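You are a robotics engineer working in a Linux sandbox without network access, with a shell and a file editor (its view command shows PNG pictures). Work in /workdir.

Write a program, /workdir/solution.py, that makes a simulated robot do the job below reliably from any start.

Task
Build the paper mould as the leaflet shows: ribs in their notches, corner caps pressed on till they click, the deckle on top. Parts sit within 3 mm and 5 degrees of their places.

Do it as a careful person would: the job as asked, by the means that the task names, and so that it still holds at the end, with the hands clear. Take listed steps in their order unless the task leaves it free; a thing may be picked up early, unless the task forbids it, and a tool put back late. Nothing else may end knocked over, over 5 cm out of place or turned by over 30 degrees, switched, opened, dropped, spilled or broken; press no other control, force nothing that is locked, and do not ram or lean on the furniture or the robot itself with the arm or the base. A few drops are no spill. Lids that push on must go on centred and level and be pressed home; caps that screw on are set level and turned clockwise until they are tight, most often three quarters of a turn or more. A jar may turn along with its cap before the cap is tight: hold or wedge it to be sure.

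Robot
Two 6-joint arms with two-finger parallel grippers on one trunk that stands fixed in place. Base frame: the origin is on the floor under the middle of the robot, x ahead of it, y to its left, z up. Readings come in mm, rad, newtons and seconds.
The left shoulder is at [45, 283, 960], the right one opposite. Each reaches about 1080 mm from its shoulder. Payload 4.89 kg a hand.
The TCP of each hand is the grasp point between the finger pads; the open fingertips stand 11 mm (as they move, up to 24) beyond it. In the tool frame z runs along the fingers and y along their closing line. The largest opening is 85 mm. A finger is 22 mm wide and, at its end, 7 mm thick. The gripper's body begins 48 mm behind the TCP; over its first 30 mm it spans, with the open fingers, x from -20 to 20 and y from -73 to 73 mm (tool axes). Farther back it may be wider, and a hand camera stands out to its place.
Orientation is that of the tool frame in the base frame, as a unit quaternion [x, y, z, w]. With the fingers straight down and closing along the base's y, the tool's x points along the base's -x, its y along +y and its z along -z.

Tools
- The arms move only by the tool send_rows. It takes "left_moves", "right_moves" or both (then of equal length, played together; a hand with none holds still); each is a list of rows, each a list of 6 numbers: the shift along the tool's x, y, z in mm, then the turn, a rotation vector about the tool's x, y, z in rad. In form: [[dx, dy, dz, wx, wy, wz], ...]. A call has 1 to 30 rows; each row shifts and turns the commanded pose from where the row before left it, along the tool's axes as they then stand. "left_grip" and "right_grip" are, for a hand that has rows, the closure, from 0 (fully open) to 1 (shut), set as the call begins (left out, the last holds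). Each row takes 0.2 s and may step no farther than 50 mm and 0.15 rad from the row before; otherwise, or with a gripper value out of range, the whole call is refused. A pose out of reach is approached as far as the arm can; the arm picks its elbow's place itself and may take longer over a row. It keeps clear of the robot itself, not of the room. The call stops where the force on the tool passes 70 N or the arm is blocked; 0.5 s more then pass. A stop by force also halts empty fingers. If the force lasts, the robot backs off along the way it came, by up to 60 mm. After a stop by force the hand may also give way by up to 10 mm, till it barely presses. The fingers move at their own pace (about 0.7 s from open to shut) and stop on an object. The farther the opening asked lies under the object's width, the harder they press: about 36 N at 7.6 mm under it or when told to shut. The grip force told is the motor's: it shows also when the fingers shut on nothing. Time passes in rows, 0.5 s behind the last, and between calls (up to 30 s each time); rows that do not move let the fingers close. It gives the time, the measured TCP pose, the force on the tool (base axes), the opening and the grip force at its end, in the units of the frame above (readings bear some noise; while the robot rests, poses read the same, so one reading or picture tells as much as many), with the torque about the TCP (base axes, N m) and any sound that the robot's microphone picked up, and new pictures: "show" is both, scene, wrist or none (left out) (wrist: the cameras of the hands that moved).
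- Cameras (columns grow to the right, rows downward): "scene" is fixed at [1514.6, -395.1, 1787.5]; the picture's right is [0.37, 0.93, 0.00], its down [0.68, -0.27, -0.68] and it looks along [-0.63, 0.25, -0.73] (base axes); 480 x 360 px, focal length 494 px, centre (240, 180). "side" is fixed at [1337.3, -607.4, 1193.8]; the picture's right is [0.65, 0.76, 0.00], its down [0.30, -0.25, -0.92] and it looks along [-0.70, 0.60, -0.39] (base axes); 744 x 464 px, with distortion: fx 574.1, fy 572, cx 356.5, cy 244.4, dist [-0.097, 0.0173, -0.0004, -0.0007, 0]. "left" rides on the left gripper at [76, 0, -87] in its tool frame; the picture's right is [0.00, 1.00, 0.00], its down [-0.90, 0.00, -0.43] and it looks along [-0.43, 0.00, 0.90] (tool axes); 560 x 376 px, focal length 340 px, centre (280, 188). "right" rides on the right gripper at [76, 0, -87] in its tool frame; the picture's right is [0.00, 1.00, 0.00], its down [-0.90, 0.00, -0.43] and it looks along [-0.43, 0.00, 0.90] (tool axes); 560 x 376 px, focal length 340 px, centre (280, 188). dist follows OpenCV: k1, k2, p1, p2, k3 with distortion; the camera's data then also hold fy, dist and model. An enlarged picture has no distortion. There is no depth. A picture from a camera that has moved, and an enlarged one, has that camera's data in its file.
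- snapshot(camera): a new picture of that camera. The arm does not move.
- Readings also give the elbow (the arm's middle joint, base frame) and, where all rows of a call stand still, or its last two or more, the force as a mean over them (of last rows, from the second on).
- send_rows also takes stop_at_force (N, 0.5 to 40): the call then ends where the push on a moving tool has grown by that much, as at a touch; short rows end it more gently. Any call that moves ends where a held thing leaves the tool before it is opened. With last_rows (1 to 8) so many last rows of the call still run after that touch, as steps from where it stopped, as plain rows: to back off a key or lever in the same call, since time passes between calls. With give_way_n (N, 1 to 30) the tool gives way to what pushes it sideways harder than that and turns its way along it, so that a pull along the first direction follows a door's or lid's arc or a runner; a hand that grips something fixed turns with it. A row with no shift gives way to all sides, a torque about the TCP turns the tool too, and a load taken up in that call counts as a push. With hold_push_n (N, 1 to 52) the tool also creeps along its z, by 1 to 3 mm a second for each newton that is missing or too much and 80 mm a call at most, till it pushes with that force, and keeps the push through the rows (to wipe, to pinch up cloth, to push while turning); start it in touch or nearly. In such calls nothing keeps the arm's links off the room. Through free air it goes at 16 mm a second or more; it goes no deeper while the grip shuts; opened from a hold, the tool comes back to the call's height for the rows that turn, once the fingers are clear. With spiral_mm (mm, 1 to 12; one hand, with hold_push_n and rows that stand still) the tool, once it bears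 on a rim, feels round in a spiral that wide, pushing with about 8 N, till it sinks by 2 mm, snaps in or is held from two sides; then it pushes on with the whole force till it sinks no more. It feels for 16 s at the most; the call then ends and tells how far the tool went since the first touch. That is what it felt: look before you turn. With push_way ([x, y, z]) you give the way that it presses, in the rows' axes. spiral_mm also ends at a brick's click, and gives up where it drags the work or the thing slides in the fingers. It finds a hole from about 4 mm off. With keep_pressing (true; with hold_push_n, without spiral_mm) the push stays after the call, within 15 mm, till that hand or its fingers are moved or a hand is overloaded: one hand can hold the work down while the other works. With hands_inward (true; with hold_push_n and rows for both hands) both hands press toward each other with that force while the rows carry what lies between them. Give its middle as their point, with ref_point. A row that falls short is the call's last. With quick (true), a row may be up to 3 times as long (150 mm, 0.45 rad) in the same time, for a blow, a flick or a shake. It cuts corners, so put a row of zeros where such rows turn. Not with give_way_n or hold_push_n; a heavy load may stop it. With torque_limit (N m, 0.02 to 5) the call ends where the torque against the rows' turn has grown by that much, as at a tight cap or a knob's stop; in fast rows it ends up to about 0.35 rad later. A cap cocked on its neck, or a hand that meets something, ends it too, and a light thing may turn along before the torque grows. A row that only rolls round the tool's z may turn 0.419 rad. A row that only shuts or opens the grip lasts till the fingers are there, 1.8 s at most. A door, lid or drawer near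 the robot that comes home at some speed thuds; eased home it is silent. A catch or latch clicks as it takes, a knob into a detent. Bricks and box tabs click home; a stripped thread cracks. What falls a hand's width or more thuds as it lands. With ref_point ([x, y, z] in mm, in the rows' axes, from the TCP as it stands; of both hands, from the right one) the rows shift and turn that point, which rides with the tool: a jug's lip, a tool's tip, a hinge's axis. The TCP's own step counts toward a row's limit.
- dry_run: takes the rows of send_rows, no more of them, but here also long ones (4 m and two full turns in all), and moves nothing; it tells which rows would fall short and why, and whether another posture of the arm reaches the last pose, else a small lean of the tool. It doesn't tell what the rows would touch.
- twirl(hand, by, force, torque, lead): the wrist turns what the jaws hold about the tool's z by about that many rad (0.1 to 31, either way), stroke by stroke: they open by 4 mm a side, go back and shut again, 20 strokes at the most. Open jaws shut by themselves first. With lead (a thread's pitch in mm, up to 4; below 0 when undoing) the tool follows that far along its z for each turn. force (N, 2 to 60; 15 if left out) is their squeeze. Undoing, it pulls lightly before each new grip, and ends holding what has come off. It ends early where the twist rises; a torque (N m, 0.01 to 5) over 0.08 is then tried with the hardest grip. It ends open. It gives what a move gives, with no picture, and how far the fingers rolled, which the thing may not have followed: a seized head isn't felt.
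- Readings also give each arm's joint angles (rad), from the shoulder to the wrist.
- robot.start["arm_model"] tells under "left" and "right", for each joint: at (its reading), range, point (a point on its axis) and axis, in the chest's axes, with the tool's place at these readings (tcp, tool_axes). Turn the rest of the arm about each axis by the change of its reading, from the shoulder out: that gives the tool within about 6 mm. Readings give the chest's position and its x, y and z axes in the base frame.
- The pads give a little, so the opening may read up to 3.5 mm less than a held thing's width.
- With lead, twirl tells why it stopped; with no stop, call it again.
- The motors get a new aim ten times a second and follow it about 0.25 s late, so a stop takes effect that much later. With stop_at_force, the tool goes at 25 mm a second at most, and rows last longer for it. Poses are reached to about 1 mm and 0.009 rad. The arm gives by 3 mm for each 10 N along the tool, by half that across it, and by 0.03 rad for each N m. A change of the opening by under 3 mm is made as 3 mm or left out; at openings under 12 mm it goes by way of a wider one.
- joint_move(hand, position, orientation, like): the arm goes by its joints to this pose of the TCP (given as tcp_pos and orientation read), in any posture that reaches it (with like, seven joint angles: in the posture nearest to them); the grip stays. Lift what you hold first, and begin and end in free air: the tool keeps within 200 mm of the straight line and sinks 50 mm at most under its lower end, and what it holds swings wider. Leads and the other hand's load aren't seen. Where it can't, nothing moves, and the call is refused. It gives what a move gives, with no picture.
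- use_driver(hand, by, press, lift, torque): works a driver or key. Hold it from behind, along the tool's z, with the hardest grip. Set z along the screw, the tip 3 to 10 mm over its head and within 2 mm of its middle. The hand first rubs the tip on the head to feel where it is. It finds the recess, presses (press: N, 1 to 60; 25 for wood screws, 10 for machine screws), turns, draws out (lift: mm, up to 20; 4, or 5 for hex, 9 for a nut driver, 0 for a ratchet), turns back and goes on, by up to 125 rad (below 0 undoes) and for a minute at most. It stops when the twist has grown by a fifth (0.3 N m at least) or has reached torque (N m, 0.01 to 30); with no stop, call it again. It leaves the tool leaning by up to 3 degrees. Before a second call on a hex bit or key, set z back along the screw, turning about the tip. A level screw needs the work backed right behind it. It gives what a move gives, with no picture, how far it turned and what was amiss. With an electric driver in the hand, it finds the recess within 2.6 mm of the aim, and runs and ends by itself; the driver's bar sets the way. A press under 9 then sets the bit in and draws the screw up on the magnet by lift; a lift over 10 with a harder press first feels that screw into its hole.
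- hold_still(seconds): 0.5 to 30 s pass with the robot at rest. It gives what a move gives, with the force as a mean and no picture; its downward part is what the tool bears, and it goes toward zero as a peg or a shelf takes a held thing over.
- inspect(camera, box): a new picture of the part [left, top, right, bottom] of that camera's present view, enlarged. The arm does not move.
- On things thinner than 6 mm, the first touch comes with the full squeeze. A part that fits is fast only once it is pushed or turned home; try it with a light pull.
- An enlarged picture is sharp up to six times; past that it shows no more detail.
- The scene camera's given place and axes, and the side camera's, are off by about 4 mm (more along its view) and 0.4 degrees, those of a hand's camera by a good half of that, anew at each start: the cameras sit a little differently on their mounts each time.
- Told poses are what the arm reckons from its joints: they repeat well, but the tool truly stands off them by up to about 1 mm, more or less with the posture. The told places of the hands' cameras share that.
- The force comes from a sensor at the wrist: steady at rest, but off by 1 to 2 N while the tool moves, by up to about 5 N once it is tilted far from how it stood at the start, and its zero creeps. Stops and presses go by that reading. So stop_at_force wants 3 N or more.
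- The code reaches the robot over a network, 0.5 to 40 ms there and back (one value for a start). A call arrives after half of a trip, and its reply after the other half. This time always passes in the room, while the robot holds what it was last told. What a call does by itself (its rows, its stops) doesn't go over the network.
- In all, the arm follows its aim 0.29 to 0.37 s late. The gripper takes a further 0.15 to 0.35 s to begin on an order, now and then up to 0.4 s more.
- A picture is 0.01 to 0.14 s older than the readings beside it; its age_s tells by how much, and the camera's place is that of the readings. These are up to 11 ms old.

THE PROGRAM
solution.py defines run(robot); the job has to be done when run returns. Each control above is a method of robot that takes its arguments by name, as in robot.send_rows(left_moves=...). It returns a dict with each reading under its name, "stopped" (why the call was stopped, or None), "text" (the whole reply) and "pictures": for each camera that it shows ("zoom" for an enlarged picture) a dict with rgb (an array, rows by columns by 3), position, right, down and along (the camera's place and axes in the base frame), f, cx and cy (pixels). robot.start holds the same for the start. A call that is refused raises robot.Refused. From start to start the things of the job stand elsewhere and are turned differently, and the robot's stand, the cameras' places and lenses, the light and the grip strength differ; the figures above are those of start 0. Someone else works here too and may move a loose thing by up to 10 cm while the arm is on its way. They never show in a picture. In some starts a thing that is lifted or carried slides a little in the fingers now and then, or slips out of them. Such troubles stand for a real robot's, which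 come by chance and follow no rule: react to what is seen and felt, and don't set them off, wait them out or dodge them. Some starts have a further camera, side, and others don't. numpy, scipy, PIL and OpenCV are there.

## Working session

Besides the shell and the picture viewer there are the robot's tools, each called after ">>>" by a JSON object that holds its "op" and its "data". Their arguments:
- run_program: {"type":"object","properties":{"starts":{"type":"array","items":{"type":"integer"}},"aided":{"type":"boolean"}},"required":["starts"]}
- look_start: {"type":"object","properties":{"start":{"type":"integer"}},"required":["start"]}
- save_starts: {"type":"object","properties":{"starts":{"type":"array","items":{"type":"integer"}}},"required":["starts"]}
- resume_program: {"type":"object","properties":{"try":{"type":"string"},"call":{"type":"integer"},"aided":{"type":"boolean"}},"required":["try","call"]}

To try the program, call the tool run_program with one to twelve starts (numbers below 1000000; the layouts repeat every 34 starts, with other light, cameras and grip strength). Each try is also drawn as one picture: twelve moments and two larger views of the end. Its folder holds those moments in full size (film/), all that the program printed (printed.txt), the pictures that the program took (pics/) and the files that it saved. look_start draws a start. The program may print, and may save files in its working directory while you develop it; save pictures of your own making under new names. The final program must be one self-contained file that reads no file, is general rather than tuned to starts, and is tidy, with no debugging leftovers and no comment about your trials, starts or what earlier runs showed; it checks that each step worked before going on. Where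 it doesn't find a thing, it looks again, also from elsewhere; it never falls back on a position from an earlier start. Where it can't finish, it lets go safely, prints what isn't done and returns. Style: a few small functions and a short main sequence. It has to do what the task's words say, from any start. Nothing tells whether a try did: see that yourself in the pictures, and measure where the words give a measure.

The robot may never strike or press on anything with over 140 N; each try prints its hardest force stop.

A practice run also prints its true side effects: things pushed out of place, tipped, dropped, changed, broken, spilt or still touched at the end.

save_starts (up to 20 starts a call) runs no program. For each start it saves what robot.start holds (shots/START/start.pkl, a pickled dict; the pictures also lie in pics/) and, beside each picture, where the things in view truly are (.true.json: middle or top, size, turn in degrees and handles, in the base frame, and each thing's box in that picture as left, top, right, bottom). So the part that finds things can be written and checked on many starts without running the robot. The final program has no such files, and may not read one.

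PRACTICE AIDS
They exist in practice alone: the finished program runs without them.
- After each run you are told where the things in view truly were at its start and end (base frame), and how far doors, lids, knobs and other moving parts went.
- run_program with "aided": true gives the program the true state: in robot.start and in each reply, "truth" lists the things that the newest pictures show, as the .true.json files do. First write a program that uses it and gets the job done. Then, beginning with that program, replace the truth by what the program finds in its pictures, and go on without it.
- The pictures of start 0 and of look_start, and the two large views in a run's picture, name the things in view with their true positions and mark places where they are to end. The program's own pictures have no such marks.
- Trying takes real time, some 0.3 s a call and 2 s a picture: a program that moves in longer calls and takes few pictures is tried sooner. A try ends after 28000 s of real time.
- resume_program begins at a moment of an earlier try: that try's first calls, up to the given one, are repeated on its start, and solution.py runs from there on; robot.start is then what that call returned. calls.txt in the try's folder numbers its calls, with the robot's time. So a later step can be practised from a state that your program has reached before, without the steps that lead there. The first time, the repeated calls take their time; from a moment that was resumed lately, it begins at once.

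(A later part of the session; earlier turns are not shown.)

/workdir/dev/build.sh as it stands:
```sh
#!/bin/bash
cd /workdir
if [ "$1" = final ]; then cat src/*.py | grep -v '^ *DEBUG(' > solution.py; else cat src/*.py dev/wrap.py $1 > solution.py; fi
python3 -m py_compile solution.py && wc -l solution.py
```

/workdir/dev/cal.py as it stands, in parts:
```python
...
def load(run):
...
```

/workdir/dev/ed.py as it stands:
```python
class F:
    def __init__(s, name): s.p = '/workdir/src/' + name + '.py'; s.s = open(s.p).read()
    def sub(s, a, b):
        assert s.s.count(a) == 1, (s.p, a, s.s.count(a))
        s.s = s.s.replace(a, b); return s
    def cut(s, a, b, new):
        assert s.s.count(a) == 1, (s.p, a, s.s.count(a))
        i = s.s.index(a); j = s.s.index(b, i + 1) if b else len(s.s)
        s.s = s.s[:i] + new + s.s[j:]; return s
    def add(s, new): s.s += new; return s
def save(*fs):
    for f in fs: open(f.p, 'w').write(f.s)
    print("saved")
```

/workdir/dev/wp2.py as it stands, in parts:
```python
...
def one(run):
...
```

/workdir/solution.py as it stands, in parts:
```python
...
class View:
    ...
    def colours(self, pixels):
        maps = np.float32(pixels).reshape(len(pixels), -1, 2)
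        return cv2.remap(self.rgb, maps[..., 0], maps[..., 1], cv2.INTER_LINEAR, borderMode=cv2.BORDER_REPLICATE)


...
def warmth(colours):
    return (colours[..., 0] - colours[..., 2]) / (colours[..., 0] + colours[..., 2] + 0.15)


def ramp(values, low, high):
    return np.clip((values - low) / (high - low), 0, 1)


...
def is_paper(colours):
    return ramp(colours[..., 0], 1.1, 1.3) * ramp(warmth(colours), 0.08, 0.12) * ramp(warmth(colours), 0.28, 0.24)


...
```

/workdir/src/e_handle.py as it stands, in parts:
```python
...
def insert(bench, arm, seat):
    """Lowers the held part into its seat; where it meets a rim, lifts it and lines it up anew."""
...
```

```bash
cd /workdir; python3 - <<'EOF'
import sys
sys.path.insert(0,'dev')
from wp2 import *
print(one('044_start228'))
arms,views=load('044_start228')
for v in views[:14]:
    c=v.rgb.reshape(-1,3)
    print(v.name,np.percentile(c,[50,90,99],axis=0).ravel(),(c>=250).mean(0))
res=pickle.load(open('tmp/wp2.pkl','rb'))
B=np.array([r[2] for r in res]).reshape(-1,3)
print(np.percentile(B,[0,1,5,50,95,99,100],axis=0))
print(np.percentile(B[:,2]/B[:,0],[0,1,5,50,95,99,100]))
EOF
grep -n "is_paper\|is_table\|table_blue" src/*.py
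```

```text
('044_start228', array([[  0.04, 876.  ,  98.  ,   0.26],
       [  0.41, 578.  , 104.  ,   0.04],
       [  0.43, 578.  , 104.  ,   0.04],
       [  0.43, 578.  , 104.  ,   0.04]]), array([[184.55, 200.16, 199.7 ],
       [159.46, 179.81, 183.18]], dtype=float32), array([650., -80., 740.]))
006_left.json [146.9  139.15 119.28 253.69 244.85 237.43 254.94 254.87 254.55] [0.13 0.08 0.03]
008_left.json [193.71 187.06 133.65 254.57 254.4  239.77 254.97 254.95 252.39] [0.23 0.18 0.02]
010_left.json [201.09 209.46 197.64 254.6  254.49 248.53 254.98 254.97 254.68] [0.23 0.2  0.08]
013_left.json [189.72 189.36 174.63 250.72 234.18 221.65 254.93 254.84 254.52] [0.1  0.07 0.03]
017_right.json [138.24 132.82 108.32 196.58 186.34 183.56 249.73 247.42 228.28] [0.01 0.   0.  ]
019_right.json [158.33 158.54 139.9  236.82 208.22 198.72 254.8  254.67 235.33] [0.08 0.06 0.  ]
022_right.json [147.17 154.19 146.29 168.9  183.77 184.42 238.93 214.63 190.8 ] [0. 0. 0.]
024_right.json [164.1  174.98 169.54 222.27 196.41 196.77 253.02 252.71 235.01] [0.03 0.01 0.  ]
028_left.json [147.45 140.08 119.22 250.91 239.04 228.94 254.91 254.82 254.71] [0.11 0.06 0.05]
031_left.json [154.13 145.36 125.14 253.89 251.52 246.22 254.95 254.92 254.85] [0.13 0.11 0.08]
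033_left.json [172.67 173.98 158.16 232.68 237.53 226.6  254.9  254.73 253.9 ] [0.08 0.04 0.01]
037_right.json [131.46 134.75 120.   224.18 216.32 191.23 228.04 225.79 206.43] [0. 0. 0.]
040_right.json [143.24 149.9  140.44 233.44 230.97 211.38 236.94 235.89 217.42] [0. 0. 0.]
042_right.json [159.2  172.66 168.21 245.04 217.75 202.06 253.51 252.76 227.37] [0.03 0.01 0.  ]
[[ 81.53 103.91 111.96]
 [101.   121.18 130.56]
 [107.69 126.42 139.29]
 [137.03 156.65 170.73]
 [167.6  190.59 208.47]
 [177.06 202.02 219.05]
 [201.43 220.03 226.03]]
[0.96 1.1  1.12 1.25 1.38 1.5  1.62]
src/b_gfind.py:40:def is_table(colours):
src/b_gfind.py:48:def is_paper(colours):
src/b_gfind.py:83:            self.layers.append((view, seen, view.colours(pixels) / view.arm.table_blue))
src/c_arm.py:50:        self.held = self.grip = self.origin = self.table_blue = None
src/d_bench.py:85:                arm.table_blue = np.median(pixels[warmth(pixels / 150) < np.percentile(warmth(pixels / 150), 12)], 0)
src/d_bench.py:87:            green, table = plan.field(is_mat), plan.field(is_table)
src/d_bench.py:90:            sheet = plan.matches(leaflet_pattern, 270, plan.field(is_paper), table, 1, 1.2)[0]
src/d_bench.py:204:        bare = self.plan.field(is_table) > 0.5
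src/d_bench.py:246:                        red, green, blue = (view.colours(view.project(points[shown]))[:, 0] / arm.table_blue).T
```

```bash
cd /workdir/dev; python3 - <<'EOF'
from ed import *
e=F('b_gfind')
e.sub('''def is_paper(colours):
    return ramp(colours[..., 0], 1.1, 1.3) * ramp(warmth(colours), 0.08, 0.12) * ramp(warmth(colours), 0.28, 0.24)
''','''def is_paper(colours):
    """Brighter than the table, and cream or, in strong light, plain white."""
    return ramp(colours[..., 0], 1.05, 1.25) * ramp(warmth(colours), 0.0, 0.04) * ramp(warmth(colours), 0.28, 0.24)
''')
save(e)
EOF
cd /workdir; dev/build.sh; grep -n -A3 "def is_paper" solution.py
```

```text
saved
2145 solution.py
469:def is_paper(colours):
470-    """Brighter than the table, and cream or, in strong light, plain white."""
471-    return ramp(colours[..., 0], 1.05, 1.25) * ramp(warmth(colours), 0.0, 0.04) * ramp(warmth(colours), 0.28, 0.24)
472-
```

>>> {"op": "run_program", "data": {"starts": [228], "aided": true}}

```text
start 228: the program ran to its end; ended at 734 s after 521 calls; force stops 0; side effects: none; picture: runs/045_start228/film.png
truly, at the start (base frame, mm): labelled side rail middle [650.0, -149.0, 759.0], turned 0.0 degrees; plain side rail middle [664.0, -248.0, 757.0], turned -154.0 degrees; end rail middle [667.0, -56.0, 753.0], turned -63.0 degrees; end rail middle [471.0, -231.0, 751.0], turned 7.0 degrees; mould rib middle [811.0, -238.0, 747.0], turned 5.0 degrees; mould rib middle [817.0, -94.0, 748.0], turned -143.0 degrees; mould rib middle [902.0, -246.0, 747.0], turned 145.0 degrees; mould rib middle [940.0, -107.0, 747.0], turned -42.0 degrees; wire screen middle [392.0, -28.0, 757.0], turned 2.0 degrees; deckle frame middle [960.0, 123.0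, 746.0], turned 67.0 degrees; corner cap middle [535.0, -304.0, 748.0], turned -23.0 degrees; corner cap middle [539.0, -222.0, 748.0], turned 50.0 degrees; corner cap middle [549.0, -60.0, 750.0], turned 65.0 degrees; corner cap middle [318.0, -301.0, 748.0], turned -128.0 degrees; mould leaflet middle [576.0, 203.0, 873.0], turned 3.0 degrees
truly, at the end (base frame, mm): labelled side rail middle [651.0, -149.0, 759.0], turned 0.0 degrees; plain side rail middle [650.0, -11.0, 759.0], turned -180.0 degrees; end rail middle [744.0, -80.0, 753.0], turned 1.0 degrees; end rail middle [556.0, -80.0, 753.0], turned 0.0 degrees; mould rib middle [634.0, -81.0, 757.0], turned 0.0 degrees; mould rib middle [600.0, -81.0, 757.0], turned -179.0 degrees; mould rib middle [668.0, -81.0, 757.0], turned -179.0 degrees; mould rib middle [701.0, -81.0, 757.0], turned 1.0 degrees; wire screen middle [651.0, -80.0, 765.0], turned 0.0 degrees; deckle frame middle [651.0, -79.0, 773.0], turned 0.0 degrees; corner cap middle [745.0, -149.0, 775.0], turned -23.0 degrees; corner cap middle [557.0, -149.0, 775.0], turned 50.0 degrees; corner cap middle [556.0, -11.0, 775.0], turned 64.0 degrees; corner cap middle [744.0, -10.0, 775.0], turned -128.0 degrees
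rib 3: the rib is not in the fingers
The mould is built.
```

```bash
cd /workdir; dev/build.sh final; python3 dev/lint.py; cp solution.py tmp/final_046.py; diff tmp/final_044.py solution.py; grep -c DEBUG solution.py
```

```text
2055 solution.py
unused def run
201 [(33, 'lay_screen'), (31, 'hand_over'), (28, 'push_screen_back'), (26, 'leaflet_steps'), (25, 'plan_hand_over'), (25, 'calibrate'), (24, 'posture'), (24, 'do_step'), (22, 'measure'), (21, 'grips'), (21, 'free_spots'), (21, 'fit_in')]
120 0 0
['            print(f"{failed}: {trouble}")', '        print("The arms are not parked:", trouble)', '        print("Stopped:", trouble)', '        print("Not done: " + ", ".join(undone) if undone else "The mould is built.")']
['# ---------------------------------------------------------------- poses (4 x 4 matrices)', '# ---------------------------------------------------------------- shapes of the parts', '# ---------------------------------------------------------------- fitting shapes to pictures', '# ---------------------------------------------------------------- finding things on the table', '# The ways in which a part can come to lie: quarter turns about x, and half turns about the upright.', '# ---------------------------------------------------------------- the arms', '# ---------------------------------------------------------------- the bench and what lies on it', '# ---------------------------------------------------------------- picking up and setting down', "SPLAY = 0.055  # the arm's give away from its shoulder, for each newton that it presses down", '# ---------------------------------------------------------------- the screen, carried between both hands', "# ---------------------------------------------------------------- the leaflet's steps", 'CREEP = 1.2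  # allowance for the frame sliding away from the robot under the presses']
470c470,471
<     return ramp(colours[..., 0], 1.1, 1.3) * ramp(warmth(colours), 0.08, 0.12) * ramp(warmth(colours), 0.28, 0.24)
---
>     """Brighter than the table, and cream or, in strong light, plain white."""
>     return ramp(colours[..., 0], 1.05, 1.25) * ramp(warmth(colours), 0.0, 0.04) * ramp(warmth(colours), 0.28, 0.24)
0
```

>>> {"op": "run_program", "data": {"starts": [235,236,237,238,239,240,241,242,243,245,246,248]}}

```text
start 235: the program ran to its end; ended at 685 s after 480 calls; force stops 0; side effects: none; picture: runs/046_start235/film.png
truly, at the start (base frame, mm): labelled side rail middle [700.0, -99.0, 759.0], turned 0.0 degrees; plain side rail middle [700.0, -205.0, 757.0], turned -180.0 degrees; end rail middle [707.0, -50.0, 753.0], turned 97.0 degrees; end rail middle [424.0, -116.0, 751.0], turned 66.0 degrees; mould rib middle [1048.0, -164.0, 747.0], turned 63.0 degrees; mould rib middle [853.0, -95.0, 747.0], turned -2.0 degrees; mould rib middle [931.0, -192.0, 747.0], turned -3.0 degrees; mould rib middle [754.0, -144.0, 747.0], turned 97.0 degrees; wire screen middle [473.0, 42.0, 757.0], turned -6.0 degrees; deckle frame middle [1002.0, 18.0, 746.0], turned -176.0 degrees; corner cap middle [551.0, -148.0, 748.0], turned 139.0 degrees; corner cap middle [619.0, -163.0, 748.0], turned 164.0 degrees; corner cap middle [552.0, -207.0, 748.0], turned 149.0 degrees; corner cap middle [515.0, -235.0, 748.0], turned -152.0 degrees; mould leaflet middle [702.0, 267.0, 873.0], turned 1.0 degrees
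truly, at the end (base frame, mm): labelled side rail middle [701.0, -99.0, 759.0], turned 0.0 degrees; plain side rail middle [702.0, 39.0, 759.0], turned 180.0 degrees; end rail middle [607.0, -29.0, 753.0], turned 179.0 degrees; end rail middle [795.0, -30.0, 753.0], turned 0.0 degrees; mould rib middle [752.0, -28.0, 757.0], turned -1.0 degrees; mould rib middle [685.0, -31.0, 757.0], turned 0.0 degrees; mould rib middle [719.0, -31.0, 757.0], turned 0.0 degrees; mould rib middle [651.0, -31.0, 757.0], turned 180.0 degrees; wire screen middle [701.0, -30.0, 765.0], turned 0.0 degrees; deckle frame middle [702.0, -30.0, 773.0], turned 180.0 degrees; corner cap middle [608.0, 40.0, 775.0], turned 140.0 degrees; corner cap middle [607.0, -99.0, 775.0], turned 163.0 degrees; corner cap middle [795.0, -99.0, 775.0], turned 151.0 degrees; corner cap middle [796.0, 39.0, 775.0], turned -152.0 degrees
The mould is built.

start 236: the program ran to its end; ended at 831 s after 559 calls; force stops 0; side effects: none; picture: runs/046_start236/film.png
truly, at the start (base frame, mm): labelled side rail middle [633.0, -83.0, 759.0], turned -178.0 degrees; plain side rail middle [714.0, -152.0, 757.0], turned -179.0 degrees; end rail middle [471.0, -123.0, 751.0], turned 6.0 degrees; end rail middle [687.0, 6.0, 753.0], turned -65.0 degrees; mould rib middle [1018.0, -133.0, 747.0], turned -7.0 degrees; mould rib middle [854.0, -69.0, 747.0], turned -67.0 degrees; mould rib middle [842.0, -207.0, 747.0], turned -106.0 degrees; mould rib middle [953.0, -121.0, 747.0], turned -13.0 degrees; wire screen middle [451.0, 87.0, 757.0], turned -6.0 degrees; deckle frame middle [937.0, 69.0, 746.0], turned 6.0 degrees; corner cap middle [311.0, -48.0, 748.0], turned 34.0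 degrees; corner cap middle [411.0, -132.0, 748.0], turned -32.0 degrees; corner cap middle [419.0, -96.0, 748.0], turned -177.0 degrees; corner cap middle [345.0, -163.0, 748.0], turned 23.0 degrees; mould leaflet middle [763.0, 332.0, 873.0], turned 5.0 degrees
truly, at the end (base frame, mm): labelled side rail middle [650.0, -49.0, 759.0], turned 0.0 degrees; plain side rail middle [650.0, 89.0, 759.0], turned 180.0 degrees; end rail middle [555.0, 20.0, 753.0], turned 0.0 degrees; end rail middle [744.0, 20.0, 753.0], turned 0.0 degrees; mould rib middle [701.0, 19.0, 757.0], turned 0.0 degrees; mould rib middle [599.0, 20.0, 757.0], turned 0.0 degrees; mould rib middle [633.0, 21.0, 757.0], turned 180.0 degrees; mould rib middle [667.0, 19.0, 757.0], turned 0.0 degrees; wire screen middle [650.0, 20.0, 765.0], turned 0.0 degrees; deckle frame middle [650.0, 19.0, 773.0], turned 0.0 degrees; corner cap middle [744.0, 89.0, 775.0], turned 34.0 degrees; corner cap middle [556.0, 89.0, 775.0], turned -32.0 degrees; corner cap middle [744.0, -49.0, 775.0], turned 24.0 degrees
plain side rail: the right arm did not get to [649.  89. 829.]: stopped in row 7 (right hand): the held thing left the tool; the commanded pose is now the measured one
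The mould is built.

start 237: the program ran to its end; ended at 720 s after 487 calls; force stops 0; side effects: none; picture: runs/046_start237/film.png
truly, at the start (base frame, mm): labelled side rail middle [649.0, -47.0, 759.0], turned -2.0 degrees; plain side rail middle [618.0, -155.0, 757.0], turned 177.0 degrees; end rail middle [464.0, -120.0, 751.0], turned 1.0 degrees; end rail middle [425.0, -108.0, 751.0], turned 0.0 degrees; mould rib middle [815.0, -116.0, 747.0], turned -176.0 degrees; mould rib middle [849.0, -113.0, 747.0], turned -3.0 degrees; mould rib middle [970.0, -80.0, 747.0], turned 144.0 degrees; mould rib middle [665.0, 58.0, 749.0], turned -122.0 degrees; wire screen middle [438.0, 82.0, 757.0], turned 3.0 degrees; deckle frame middle [918.0, 119.0, 746.0], turned -23.0 degrees; corner cap middle [718.0, -97.0, 748.0], turned -44.0 degrees; corner cap middle [520.0, -106.0, 748.0], turned 9.0 degrees; corner cap middle [382.0, -180.0, 748.0], turned -62.0 degrees; corner cap middle [376.0, -126.0, 748.0], turned 97.0 degrees; mould leaflet middle [558.0, 294.0, 873.0], turned 1.0 degrees
truly, at the end (base frame, mm): labelled side rail middle [649.0, -48.0, 759.0], turned 0.0 degrees; plain side rail middle [649.0, 90.0, 759.0], turned -180.0 degrees; end rail middle [555.0, 21.0, 753.0], turned 0.0 degrees; end rail middle [743.0, 21.0, 753.0], turned 0.0 degrees; mould rib middle [598.0, 20.0, 757.0], turned -180.0 degrees; mould rib middle [632.0, 20.0, 757.0], turned 0.0 degrees; mould rib middle [700.0, 21.0, 757.0], turned -180.0 degrees; mould rib middle [666.0, 22.0, 757.0], turned -180.0 degrees; wire screen middle [649.0, 22.0, 765.0], turned 0.0 degrees; deckle frame middle [648.0, 22.0, 773.0], turned 0.0 degrees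; corner cap middle [555.0, 90.0, 775.0], turned -43.0 degrees; corner cap middle [555.0, -48.0, 775.0], turned 8.0 degrees; corner cap middle [743.0, 91.0, 775.0], turned -62.0 degrees; corner cap middle [743.0, -48.0, 775.0], turned 97.0 degrees; mould leaflet middle [558.0, 294.0, 873.0], turned 1.0 degrees
The mould is built.

start 238: the program ran to its end; ended at 769 s after 526 calls; force stops 0; side effects: none; picture: runs/046_start238/film.png
truly, at the start (base frame, mm): labelled side rail middle [650.0, -49.0, 759.0], turned 0.0 degrees; plain side rail middle [685.0, -174.0, 757.0], turned -178.0 degrees; end rail middle [490.0, -113.0, 751.0], turned 15.0 degrees; end rail middle [426.0, -101.0, 751.0], turned 0.0 degrees; mould rib middle [637.0, -121.0, 747.0], turned 85.0 degrees; mould rib middle [745.0, 102.0, 749.0], turned -162.0 degrees; mould rib middle [883.0, -118.0, 747.0], turned -14.0 degrees; mould rib middle [968.0, -133.0, 747.0], turned -154.0 degrees; wire screen middle [350.0, 85.0, 757.0], turned -5.0 degrees; deckle frame middle [912.0, 69.0, 746.0], turned -1.0 degrees; corner cap middle [343.0, -36.0, 748.0], turned 53.0 degrees; corner cap middle [656.0, -4.0, 750.0], turned -149.0 degrees; corner cap middle [621.0, 67.0, 750.0], turned -63.0 degrees; mould leaflet middle [694.0, 328.0, 873.0], turned 8.0 degrees
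truly, at the end (base frame, mm): labelled side rail middle [651.0, -49.0, 759.0], turned 0.0 degrees; plain side rail middle [651.0, 89.0, 759.0], turned 180.0 degrees; end rail middle [556.0, 20.0, 753.0], turned 0.0 degrees; end rail middle [744.0, 20.0, 753.0], turned 0.0 degrees; mould rib middle [634.0, 19.0, 757.0], turned -180.0 degrees; mould rib middle [600.0, 20.0, 757.0], turned 0.0 degrees; mould rib middle [668.0, 20.0, 757.0], turned 0.0 degrees; mould rib middle [702.0, 20.0, 757.0], turned 180.0 degrees; wire screen middle [651.0, 20.0, 765.0], turned 0.0 degrees; deckle frame middle [651.0, 20.0, 773.0], turned 0.0 degrees; corner cap middle [557.0, 89.0, 775.0], turned 53.0 degrees; corner cap middle [745.0, -49.0, 775.0], turned -148.0 degrees; corner cap middle [745.0, 89.0, 775.0], turned -163.0 degrees; corner cap middle [557.0, -49.0, 775.0], turned -63.0 degrees
plain side rail: the side rail does not sit in the fingers
The mould is built.

start 239: the program ran to its end; ended at 710 s after 471 calls; force stops 0; side effects: none; picture: runs/046_start239/film.png
truly, at the start (base frame, mm): labelled side rail middle [611.0, -94.0, 758.0], turned -3.0 degrees; plain side rail middle [612.0, -145.0, 757.0], turned 179.0 degrees; end rail middle [449.0, -113.0, 751.0], turned -10.0 degrees; end rail middle [350.0, -101.0, 751.0], turned 173.0 degrees; mould rib middle [563.0, 44.0, 749.0], turned -7.0 degrees; mould rib middle [755.0, -114.0, 747.0], turned 0.0 degrees; mould rib middle [845.0, -93.0, 747.0], turned 1.0 degrees; mould rib middle [917.0, -133.0, 747.0], turned 157.0 degrees; wire screen middle [368.0, 120.0, 757.0], turned -4.0 degrees; deckle frame middle [861.0, 78.0, 746.0], turned 180.0 degrees; corner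 cap middle [354.0, -209.0, 748.0], turned 105.0 degrees; corner cap middle [548.0, -198.0, 748.0], turned -4.0 degrees; mould leaflet middle [593.0, 346.0, 873.0], turned 2.0 degrees
truly, at the end (base frame, mm): labelled side rail middle [599.0, -49.0, 759.0], turned 0.0 degrees; plain side rail middle [600.0, 89.0, 759.0], turned 180.0 degrees; end rail middle [505.0, 20.0, 753.0], turned 0.0 degrees; end rail middle [693.0, 20.0, 753.0], turned -180.0 degrees; mould rib middle [549.0, 19.0, 757.0], turned 0.0 degrees; mould rib middle [582.0, 19.0, 757.0], turned 0.0 degrees; mould rib middle [616.0, 19.0, 757.0], turned 0.0 degrees; mould rib middle [650.0, 20.0, 757.0], turned -180.0 degrees; wire screen middle [599.0, 20.0, 765.0], turned 0.0 degrees; deckle frame middle [599.0, 20.0, 773.0], turned 180.0 degrees; corner cap middle [694.0, 89.0, 775.0], turned -50.0 degrees; corner cap middle [693.0, -49.0, 775.0], turned 104.0 degrees; corner cap middle [505.0, -49.0, 775.0], turned -4.0 degrees; corner cap middle [506.0, 89.0, 775.0], turned 108.0 degrees; mould leaflet middle [593.0, 346.0, 873.0], turned 2.0 degrees
labelled side rail: the rib is not in the fingers
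The mould is built.

start 240: the program ran to its end; ended at 755 s after 518 calls; force stops 0; side effects: none; picture: runs/046_start240/film.png
truly, at the start (base frame, mm): labelled side rail middle [701.0, -79.0, 759.0], turned -158.0 degrees; plain side rail middle [721.0, -181.0, 757.0], turned 169.0 degrees; end rail middle [619.0, 38.0, 753.0], turned -124.0 degrees; end rail middle [397.0, -73.0, 751.0], turned -10.0 degrees; mould rib middle [889.0, -114.0, 747.0], turned 3.0 degrees; mould rib middle [848.0, -131.0, 747.0], turned 0.0 degrees; mould rib middle [1029.0, -114.0, 747.0], turned 1.0 degrees; mould rib middle [950.0, -124.0, 747.0], turned -6.0 degrees; wire screen middle [380.0, 123.0, 757.0], turned -8.0 degrees; deckle frame middle [928.0, 101.0, 746.0], turned -165.0 degrees; corner cap middle [565.0, -157.0, 748.0], turned 177.0 degrees; corner cap middle [446.0, -192.0, 748.0], turned -87.0 degrees; mould leaflet middle [594.0, 338.0, 873.0], turned 1.0 degrees
truly, at the end (base frame, mm): labelled side rail middle [651.0, -50.0, 759.0], turned 0.0 degrees; plain side rail middle [652.0, 88.0, 759.0], turned 180.0 degrees; end rail middle [745.0, 19.0, 753.0], turned 0.0 degrees; end rail middle [557.0, 20.0, 753.0], turned 0.0 degrees; mould rib middle [635.0, 19.0, 757.0], turned 0.0 degrees; mould rib middle [600.0, 18.0, 757.0], turned 0.0 degrees; mould rib middle [703.0, 18.0, 757.0], turned 0.0 degrees; mould rib middle [668.0, 18.0, 757.0], turned 0.0 degrees; wire screen middle [651.0, 19.0, 765.0], turned 0.0 degrees; deckle frame middle [651.0, 19.0, 773.0], turned 180.0 degrees; corner cap middle [557.0, -50.0, 775.0], turned 177.0 degrees; corner cap middle [746.0, 88.0, 775.0], turned 87.0 degrees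; corner cap middle [745.0, -50.0, 775.0], turned -87.0 degrees; corner cap middle [558.0, 89.0, 775.0], turned -43.0 degrees; mould leaflet middle [594.0, 338.0, 873.0], turned 1.0 degrees
end rail 2: the right arm did not get to [744.  19. 827.]: stopped in row 1 (right hand): the held thing left the tool; the commanded pose is now the measured one
The mould is built.

start 241: the program ran to its end; ended at 709 s after 492 calls; force stops 0; side effects: none; picture: runs/046_start241/film.png
truly, at the start (base frame, mm): labelled side rail middle [700.0, -99.0, 759.0], turned 0.0 degrees; plain side rail middle [695.0, -195.0, 757.0], turned -178.0 degrees; end rail middle [532.0, -150.0, 751.0], turned 1.0 degrees; end rail middle [459.0, -158.0, 751.0], turned -9.0 degrees; mould rib middle [754.0, -22.0, 749.0], turned -124.0 degrees; mould rib middle [630.0, 2.0, 749.0], turned -152.0 degrees; mould rib middle [899.0, -217.0, 747.0], turned -118.0 degrees; mould rib middle [1083.0, -202.0, 747.0], turned 141.0 degrees; wire screen middle [412.0, 32.0, 757.0], turned -3.0 degrees; deckle frame middle [1006.0, 47.0, 746.0], turned 19.0 degrees; corner cap middle [570.0, -134.0, 748.0], turned 4.0 degrees; corner cap middle [656.0, -244.0, 748.0], turned -39.0 degrees; corner cap middle [648.0, -155.0, 748.0], turned 22.0 degrees; corner cap middle [356.0, -135.0, 748.0], turned 110.0 degrees; mould leaflet middle [596.0, 260.0, 873.0], turned -7.0 degrees
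truly, at the end (base frame, mm): labelled side rail middle [699.0, -100.0, 759.0], turned 0.0 degrees; plain side rail middle [700.0, 39.0, 759.0], turned 180.0 degrees; end rail middle [606.0, -30.0, 753.0], turned 0.0 degrees; end rail middle [794.0, -30.0, 753.0], turned 0.0 degrees; mould rib middle [682.0, -31.0, 757.0], turned 180.0 degrees; mould rib middle [648.0, -30.0, 757.0], turned 0.0 degrees; mould rib middle [717.0, -29.0, 757.0], turned 180.0 degrees; mould rib middle [751.0, -31.0, 757.0], turned 180.0 degrees; wire screen middle [700.0, -31.0, 765.0], turned 0.0 degrees; deckle frame middle [698.0, -31.0, 773.0], turned 0.0 degrees; corner cap middle [605.0, -99.0, 775.0], turned 4.0 degrees; corner cap middle [793.0, -100.0, 775.0], turned -37.0 degrees; corner cap middle [606.0, 39.0, 775.0], turned 21.0 degrees; corner cap middle [794.0, 38.0, 775.0], turned 109.0 degrees
The mould is built.

start 242: the program ran to its end; ended at 711 s after 519 calls; force stops 0; side effects: none; picture: runs/046_start242/film.png
truly, at the start (base frame, mm): labelled side rail middle [689.0, 56.0, 759.0], turned -136.0 degrees; plain side rail middle [694.0, -254.0, 757.0], turned 1.0 degrees; end rail middle [704.0, -77.0, 753.0], turned -94.0 degrees; end rail middle [626.0, -163.0, 751.0], turned 89.0 degrees; mould rib middle [865.0, -192.0, 747.0], turned 12.0 degrees; mould rib middle [915.0, -192.0, 747.0], turned 5.0 degrees; mould rib middle [949.0, -186.0, 747.0], turned -1.0 degrees; mould rib middle [1053.0, -173.0, 747.0], turned -8.0 degrees; wire screen middle [420.0, 56.0, 757.0], turned 3.0 degrees; deckle frame middle [941.0, 47.0, 746.0], turned -1.0 degrees; corner cap middle [535.0, -89.0, 748.0], turned 52.0 degrees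; corner cap middle [355.0, -229.0, 748.0], turned 109.0 degrees; corner cap middle [475.0, -169.0, 748.0], turned -23.0 degrees; corner cap middle [475.0, -137.0, 748.0], turned 53.0 degrees; mould leaflet middle [681.0, 273.0, 873.0], turned 0.0 degrees
truly, at the end (base frame, mm): labelled side rail middle [702.0, -100.0, 759.0], turned 0.0 degrees; plain side rail middle [701.0, 39.0, 759.0], turned -180.0 degrees; end rail middle [795.0, -30.0, 753.0], turned 0.0 degrees; end rail middle [606.0, -31.0, 753.0], turned -180.0 degrees; mould rib middle [650.0, -32.0, 757.0], turned 0.0 degrees; mould rib middle [684.0, -32.0, 757.0], turned 0.0 degrees; mould rib middle [718.0, -32.0, 757.0], turned 0.0 degrees; mould rib middle [752.0, -32.0, 757.0], turned 0.0 degrees; wire screen middle [701.0, -31.0, 765.0], turned 0.0 degrees; deckle frame middle [701.0, -31.0, 773.0], turned 1.0 degrees; corner cap middle [608.0, -100.0, 775.0], turned 53.0 degrees; corner cap middle [795.0, 39.0, 775.0], turned 109.0 degrees; corner cap middle [796.0, -100.0, 775.0], turned -23.0 degrees; corner cap middle [607.0, 38.0, 775.0], turned 53.0 degrees
The mould is built.

start 243: the program ran to its end; ended at 714 s after 492 calls; force stops 0; side effects: none; picture: runs/046_start243/film.png
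truly, at the start (base frame, mm): labelled side rail middle [750.0, 1.0, 759.0], turned 0.0 degrees; plain side rail middle [750.0, -105.0, 757.0], turned 180.0 degrees; end rail middle [577.0, -57.0, 751.0], turned 0.0 degrees; end rail middle [535.0, -69.0, 751.0], turned -2.0 degrees; mould rib middle [793.0, 83.0, 749.0], turned 134.0 degrees; mould rib middle [725.0, -45.0, 747.0], turned -86.0 degrees; mould rib middle [923.0, -91.0, 747.0], turned 144.0 degrees; mould rib middle [1019.0, -87.0, 747.0], turned -10.0 degrees; wire screen middle [522.0, 135.0, 757.0], turned -5.0 degrees; deckle frame middle [1053.0, 99.0, 746.0], turned -3.0 degrees; corner cap middle [786.0, -162.0, 748.0], turned -125.0 degrees; corner cap middle [486.0, 13.0, 748.0], turned 92.0 degrees; corner cap middle [668.0, -152.0, 748.0], turned -121.0 degrees; mould leaflet middle [805.0, 382.0, 873.0], turned -4.0 degrees
truly, at the end (base frame, mm): labelled side rail middle [751.0, 1.0, 759.0], turned 0.0 degrees; plain side rail middle [751.0, 139.0, 759.0], turned -180.0 degrees; end rail middle [657.0, 69.0, 753.0], turned 0.0 degrees; end rail middle [845.0, 69.0, 753.0], turned 0.0 degrees; mould rib middle [700.0, 70.0, 757.0], turned 0.0 degrees; mould rib middle [734.0, 70.0, 757.0], turned 180.0 degrees; mould rib middle [768.0, 70.0, 757.0], turned 180.0 degrees; mould rib middle [802.0, 69.0, 757.0], turned 0.0 degrees; wire screen middle [750.0, 69.0, 765.0], turned 0.0 degrees; deckle frame middle [750.0, 70.0, 773.0], turned 0.0 degrees; corner cap middle [845.0, 1.0, 775.0], turned -125.0 degrees; corner cap middle [657.0, 139.0, 775.0], turned 90.0 degrees; corner cap middle [657.0, 0.0, 775.0], turned -121.0 degrees; corner cap middle [845.0, 139.0, 775.0],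 turned -61.0 degrees
The mould is built.

start 245: the program ran to its end; ended at 764 s after 507 calls; force stops 0; side effects: none; picture: runs/046_start245/film.png
truly, at the start (base frame, mm): labelled side rail middle [721.0, 69.0, 759.0], turned 90.0 degrees; plain side rail middle [695.0, -91.0, 757.0], turned -179.0 degrees; end rail middle [492.0, -69.0, 751.0], turned 19.0 degrees; end rail middle [378.0, -48.0, 751.0], turned -20.0 degrees; mould rib middle [692.0, -158.0, 747.0], turned -90.0 degrees; mould rib middle [959.0, -68.0, 747.0], turned -180.0 degrees; mould rib middle [922.0, -76.0, 747.0], turned -9.0 degrees; mould rib middle [815.0, -20.0, 747.0], turned -60.0 degrees; wire screen middle [398.0, 158.0, 757.0], turned -5.0 degrees; deckle frame middle [918.0, 137.0, 746.0], turned -166.0 degrees; corner cap middle [429.0, -166.0, 748.0], turned 172.0 degrees; corner cap middle [668.0, 109.0, 750.0], turned 175.0 degrees; mould leaflet middle [613.0, 394.0, 873.0], turned -2.0 degrees
truly, at the end (base frame, mm): labelled side rail middle [650.0, 1.0, 759.0], turned 0.0 degrees; plain side rail middle [650.0, 139.0, 759.0], turned 180.0 degrees; end rail middle [555.0, 70.0, 753.0], turned 0.0 degrees; end rail middle [744.0, 70.0, 753.0], turned 0.0 degrees; mould rib middle [633.0, 69.0, 757.0], turned 0.0 degrees; mould rib middle [701.0, 70.0, 757.0], turned 180.0 degrees; mould rib middle [667.0, 70.0, 757.0], turned 0.0 degrees; mould rib middle [599.0, 68.0, 757.0], turned 0.0 degrees; wire screen middle [650.0, 70.0, 765.0], turned 0.0 degrees; deckle frame middle [650.0, 70.0, 773.0], turned 180.0 degrees; corner cap middle [556.0, 1.0, 775.0], turned 172.0 degrees; corner cap middle [556.0, 139.0, 775.0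], turned 174.0 degrees; corner cap middle [744.0, 139.0, 775.0], turned 96.0 degrees; mould leaflet middle [613.0, 394.0, 873.0], turned -2.0 degrees
plain side rail: the side rail is no longer where it was
The mould is built.

start 246: the program ran to its end; ended at 697 s after 483 calls; force stops 0; side effects: none; picture: runs/046_start246/film.png
truly, at the start (base frame, mm): labelled side rail middle [672.0, -147.0, 758.0], turned 11.0 degrees; plain side rail middle [657.0, -234.0, 757.0], turned 18.0 degrees; end rail middle [426.0, -168.0, 751.0], turned 0.0 degrees; end rail middle [345.0, -164.0, 751.0], turned 16.0 degrees; mould rib middle [555.0, 44.0, 749.0], turned -137.0 degrees; mould rib middle [907.0, -250.0, 747.0], turned 90.0 degrees; mould rib middle [997.0, -139.0, 747.0], turned -175.0 degrees; mould rib middle [905.0, -154.0, 747.0], turned -56.0 degrees; wire screen middle [324.0, 21.0, 757.0], turned 1.0 degrees; deckle frame middle [882.0, 36.0, 746.0], turned -2.0 degrees; corner cap middle [473.0, -178.0, 748.0], turned -115.0 degrees; corner cap middle [239.0, -240.0, 748.0], turned 118.0 degrees; corner cap middle [467.0, -104.0, 748.0], turned -134.0 degrees; mould leaflet middle [617.0, 249.0, 873.0], turned -5.0 degrees
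truly, at the end (base frame, mm): labelled side rail middle [601.0, -98.0, 759.0], turned 0.0 degrees; plain side rail middle [600.0, 40.0, 759.0], turned -180.0 degrees; end rail middle [506.0, -30.0, 753.0], turned 1.0 degrees; end rail middle [694.0, -29.0, 753.0], turned 1.0 degrees; mould rib middle [550.0, -29.0, 757.0], turned 1.0 degrees; mould rib middle [618.0, -29.0, 757.0], turned -179.0 degrees; mould rib middle [652.0, -29.0, 757.0], turned -179.0 degrees; mould rib middle [583.0, -30.0, 757.0], turned 1.0 degrees; wire screen middle [600.0, -29.0, 765.0], turned 0.0 degrees; deckle frame middle [600.0, -29.0, 773.0], turned 1.0 degrees; corner cap middle [506.0, 39.0, 775.0], turned -118.0 degrees; corner cap middle [695.0, -98.0, 775.0], turned 131.0 degrees; corner cap middle [694.0, 40.0, 775.0], turned 119.0 degrees; corner cap middle [507.0, -99.0, 775.0], turned -132.0 degrees
The mould is built.

start 248: the program ran to its end; ended at 898 s after 599 calls; force stops 0; side effects: none; picture: runs/046_start248/film.png
truly, at the start (base frame, mm): labelled side rail middle [768.0, -4.0, 759.0], turned -96.0 degrees; plain side rail middle [654.0, -216.0, 757.0], turned 29.0 degrees; end rail middle [530.0, -158.0, 751.0], turned 0.0 degrees; end rail middle [455.0, -139.0, 751.0], turned -2.0 degrees; mould rib middle [692.0, 10.0, 749.0], turned -166.0 degrees; mould rib middle [830.0, -153.0, 748.0], turned -164.0 degrees; mould rib middle [943.0, -168.0, 747.0], turned -11.0 degrees; mould rib middle [1007.0, -163.0, 747.0], turned 168.0 degrees; wire screen middle [443.0, 44.0, 757.0], turned 2.0 degrees; deckle frame middle [991.0, 33.0, 746.0], turned 10.0 degrees; corner cap middle [382.0, -177.0, 748.0], turned 159.0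 degrees; corner cap middle [630.0, -60.0, 750.0], turned 106.0 degrees; corner cap middle [665.0, -100.0, 750.0], turned 166.0 degrees; corner cap middle [396.0, -238.0, 748.0], turned -122.0 degrees; mould leaflet middle [637.0, 246.0, 873.0], turned 2.0 degrees
truly, at the end (base frame, mm): labelled side rail middle [700.0, -99.0, 759.0], turned 0.0 degrees; plain side rail middle [699.0, 39.0, 759.0], turned -180.0 degrees; end rail middle [605.0, -30.0, 753.0], turned 0.0 degrees; end rail middle [793.0, -30.0, 753.0], turned 1.0 degrees; mould rib middle [648.0, -31.0, 757.0], turned 1.0 degrees; mould rib middle [682.0, -31.0, 757.0], turned -180.0 degrees; mould rib middle [716.0, -30.0, 757.0], turned 1.0 degrees; mould rib middle [750.0, -30.0, 757.0], turned -180.0 degrees; wire screen middle [699.0, -30.0, 765.0], turned 0.0 degrees; deckle frame middle [699.0, -30.0, 773.0], turned 0.0 degrees; corner cap middle [794.0, -99.0, 775.0], turned 156.0 degrees; corner cap middle [606.0, -99.0, 775.0], turned 105.0 degrees; corner cap middle [605.0, 39.0, 775.0], turned 167.0 degrees; corner cap middle [793.0, 40.0, 775.0], turned -126.0 degrees
labelled side rail: the side rail was lost over its place
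deckle: the deckle does not sit in the fingers
The mould is built.
```

```bash
cd /workdir; for s in 236 245; do ls runs/046_start$s runs/046_start$s/film; ls runs/046_start$s/pics/*.png | sort -t/ -k4 -n | tail -6; done
```

```text
runs/046_start236:
calls.txt
film
film.png
pics
printed.txt
solution.py

runs/046_start236/film:
00_0s.png
01_26s.png
02_65s.png
03_107s.png
04_142s.png
05_197s.png
06_254s.png
07_359s.png
08_445s.png
09_553s.png
10_758s.png
11_831s.png
runs/046_start236/pics/572_zoom.png
runs/046_start236/pics/574_left.png
runs/046_start236/pics/575_zoom.png
runs/046_start236/pics/602_left.png
runs/046_start236/pics/603_zoom.png
runs/046_start236/pics/604_zoom.png
runs/046_start245:
calls.txt
film
film.png
pics
printed.txt
solution.py

runs/046_start245/film:
00_0s.png
01_26s.png
02_66s.png
03_103s.png
04_133s.png
05_193s.png
06_239s.png
07_333s.png
08_417s.png
09_515s.png
10_708s.png
11_764s.png
runs/046_start245/pics/519_left.png
runs/046_start245/pics/521_left.png
runs/046_start245/pics/522_zoom.png
runs/046_start245/pics/550_left.png
runs/046_start245/pics/551_zoom.png
runs/046_start245/pics/552_zoom.png
```

View /workdir/runs/046_start236/film.png

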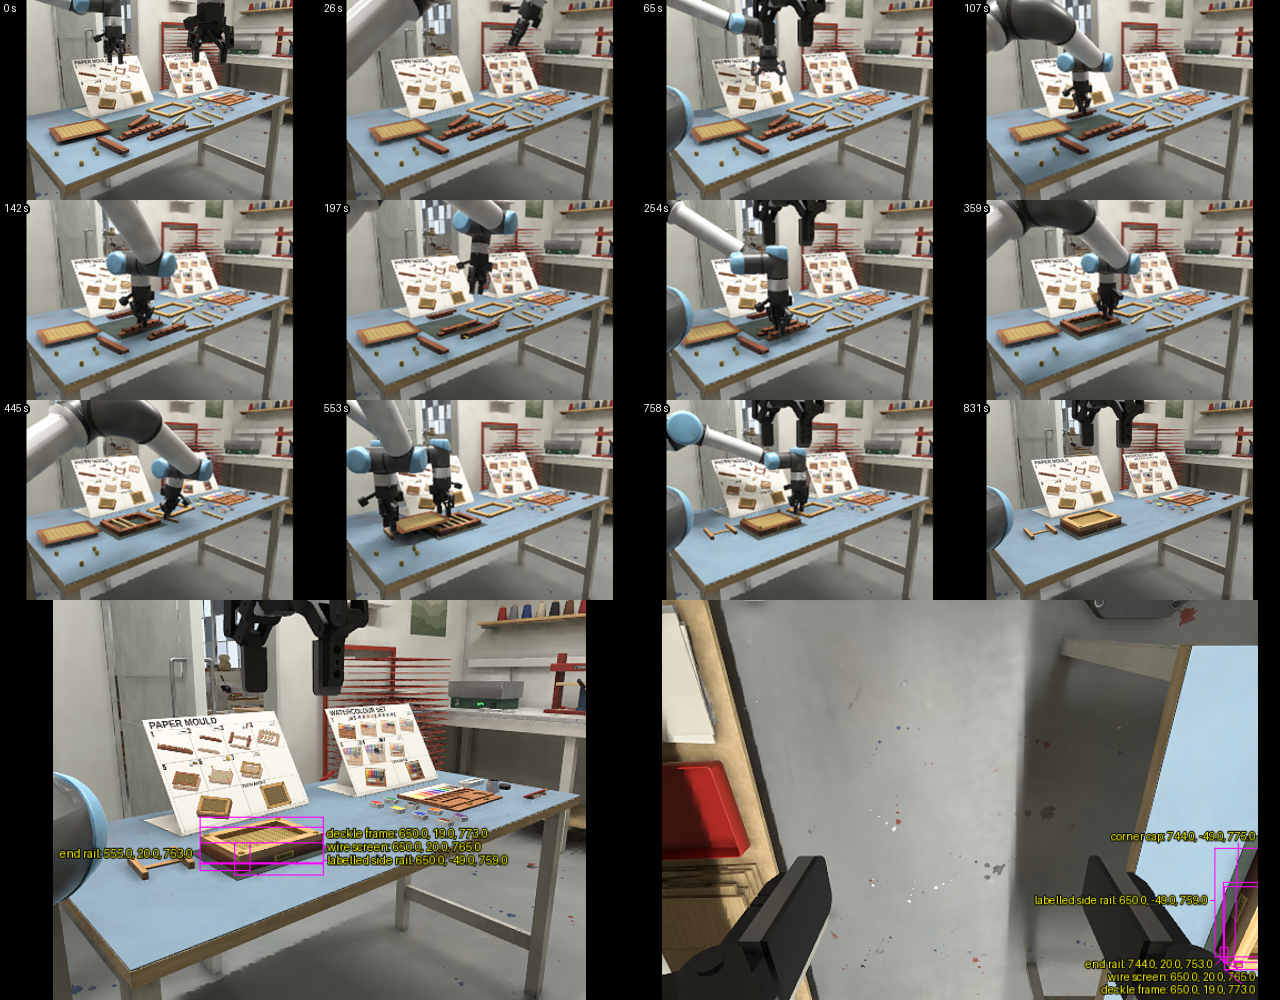

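```bash
cd /workdir; python3 - <<'EOF'
from PIL import Image
fs=['runs/046_start236/pics/602_left.png','runs/046_start236/pics/603_zoom.png','runs/046_start236/pics/604_zoom.png','runs/046_start245/pics/550_left.png','runs/046_start245/pics/551_zoom.png','runs/046_start245/pics/552_zoom.png']
W=Image.new('RGB',(560*3,376*2))
for i,f in enumerate(fs): W.paste(Image.open(f).convert('RGB').resize((560,376)),(560*(i%3),376*(i//3)))
W.save('tmp/end_caps.png')
EOF
cmp solution.py runs/046_start236/solution.py && echo same; cat src/f_main.py | tail -150
```

```text
same
    steps += [(f"end rail {i + 1}", "end rail", partial(across, x, 0)) for i, x in enumerate((-PIN_X, PIN_X))]
    steps += [(f"rib {i + 1}", "rib", partial(across, x, NOTCH_FLOOR)) for i, x in enumerate(NOTCHES)]
    steps += [("screen", "screen", partial(on_pins, FRAME_HEIGHT))]
    steps += [(f"cap {i + 1}", "cap", partial(on_pin, x, y, top)) for i, (x, y) in enumerate(CORNERS)]
    steps += [("deckle", "deckle", partial(on_pins, top))]
    return {name: (kind, seat) for name, kind, seat in steps}


def clear_site(bench, keep, seat):
    """Lays aside the loose parts, but for this one, that are in the way of its seat or of later ones."""
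    place = Thing(keep.kind, seat)
    for _ in range(2):
        others = [part for part in bench.loose if part is not keep and part.kind != "screen"]
        for part in others:
            if place.plan_distance(part.outline).min() < 16:
                moved = set_aside(bench, part) or make_room_for(bench, part) and set_aside(bench, part)
                if not moved and bench.site.plan_distance(part.outline).min() < 2:
                    set_aside(bench, part, [place])
            elif part.kind != keep.kind and bench.site.plan_distance(part.outline).min() < 20:
                set_aside(bench, part)
    for part in others:
        if place.plan_distance(part.outline).min() < 2:
            raise Trouble(f"a {part.kind} lies in the way and cannot be moved")


def choose_part(bench, name, kind, seat):
    """The loose part to fit next: one that can go straight to the seat, if need be after it is laid down anew."""
    if not any(part.kind == kind for part in bench.loose):
        bench.find_missing_parts()
    choice = sorted([part for part in bench.loose if part.kind == kind], key=lambda part: offset_from(part, seat))
    if not choice:
        raise Trouble(f"no loose {kind} is in sight")
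    if name == "labelled side rail":
        choice = [bench.labelled_rail()]
    clear_site(bench, choice[0], seat)
    for part in choice:
        if kind == "screen" or offset_from(part, seat) < 2 or move_to_seat(bench, part, seat):
            return part
    for part in choice:
        if set_aside(bench, part):
            return part
    raise Trouble(f"no hold takes a {kind} to its place")


def do_step(bench, steps, name):
    """Fits one part and checks that it is in its place."""
    kind, seat = steps[name]
    for part in bench.loose:
        if part.kind in LIES:
            stand_up(bench, part)
    if kind == "end rail":
        true_up(bench, bench.built["plain side rail"], steps["plain side rail"][1])
    part = choose_part(bench, name, kind, seat())
    clear_site(bench, part, seat())
    if len(bench.built) < 2:
        push_screen_back(bench)
    bench.at_hand = part
    if offset_from(part, seat()) > 2:
        (lay_screen if kind == "screen" else fit_in)(bench, part, seat)
    if kind == "cap" and not bench.clicked():
        press_cap(bench, seat())
    if kind == "deckle":
        settle_deckle(bench, part, seat)
    if not is_seated(bench, part, seat):
        raise Trouble(f"the {kind} is not in its place")
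    bench.loose.remove(part)
    bench.built[name], bench.at_hand, bench.setbacks = part, None, 0
    bench.heard.clear()


def free_hands(bench):
    for arm in bench.arms:
        if not arm.parked:
            put_back(arm)


def came_to_rest_in(bench, kind, seat):
    """Tells if a part that is not accounted for has ended up in this seat, and notes it if so."""
    part = Thing(kind, seat())
    bench.loose.append(part)
    try:
        if is_seated(bench, part, seat) and (
                kind in ("screen", "cap") or fit([part], bench.side_views(part), bench.parts, LEVEL_SPREAD) > 0.65):
            return True
    except Trouble:
        pass
    bench.loose.remove(part)
    return False


def take_stock(bench, kind, seat):
    """After a setback: frees the hands, then finds the frame and the part that was being handled."""
    free_hands(bench)
    part, bench.at_hand = bench.at_hand, None
    doubted = [other for other in bench.loose if other is part or other.kind == kind and bench.setbacks > 1]
    bench.loose = [other for other in bench.loose if other not in doubted]
    near_seat = part and part.kind == kind and offset_from(part, seat()) < 15
    seated = near_seat and came_to_rest_in(bench, kind, seat)
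    if near_seat and not seated and kind == "deckle":
        pat_down(bench, seat())
        seated = came_to_rest_in(bench, kind, seat)
    if not seated and kind != "deckle":
        find_frame(bench)
    bench.find_again([other for other in doubted if other is not part or not seated], part)


def build(bench, steps):
    """Does the steps in their order, taking stock and trying again after each setback."""
    failed = None
    for _ in range(3 * len(steps)):
        try:
            if failed:
                take_stock(bench, *steps[failed])
            failed = next((name for name in steps if name not in bench.built), None)
            if failed is None:
                return
            DEBUG("STEP", failed)
            do_step(bench, steps, failed)
            failed = None
        except (Trouble, bench.robot.Refused) as trouble:
            DEBUG("TROUBLE", trouble)
            print(f"{failed}: {trouble}")
            bench.setbacks += 1
            if bench.setbacks > 5:
                return


def withdraw(bench):
    """Sets down whatever is still held and takes the arms away from the work."""
    try:
        free_hands(bench)
        for arm in bench.arms:
            arm.park()
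    except (Trouble, bench.robot.Refused) as trouble:
        print("The arms are not parked:", trouble)


def run(robot):
    bench = Bench(robot)
    DEBUG("bench", bench)
    steps = leaflet_steps(bench)
    try:
        bench.survey()
        build(bench, steps)
    except (Trouble, robot.Refused) as trouble:
        print("Stopped:", trouble)
    finally:
        withdraw(bench)
        undone = [name for name in steps if name not in bench.built]
        print("Not done: " + ", ".join(undone) if undone else "The mould is built.")
```

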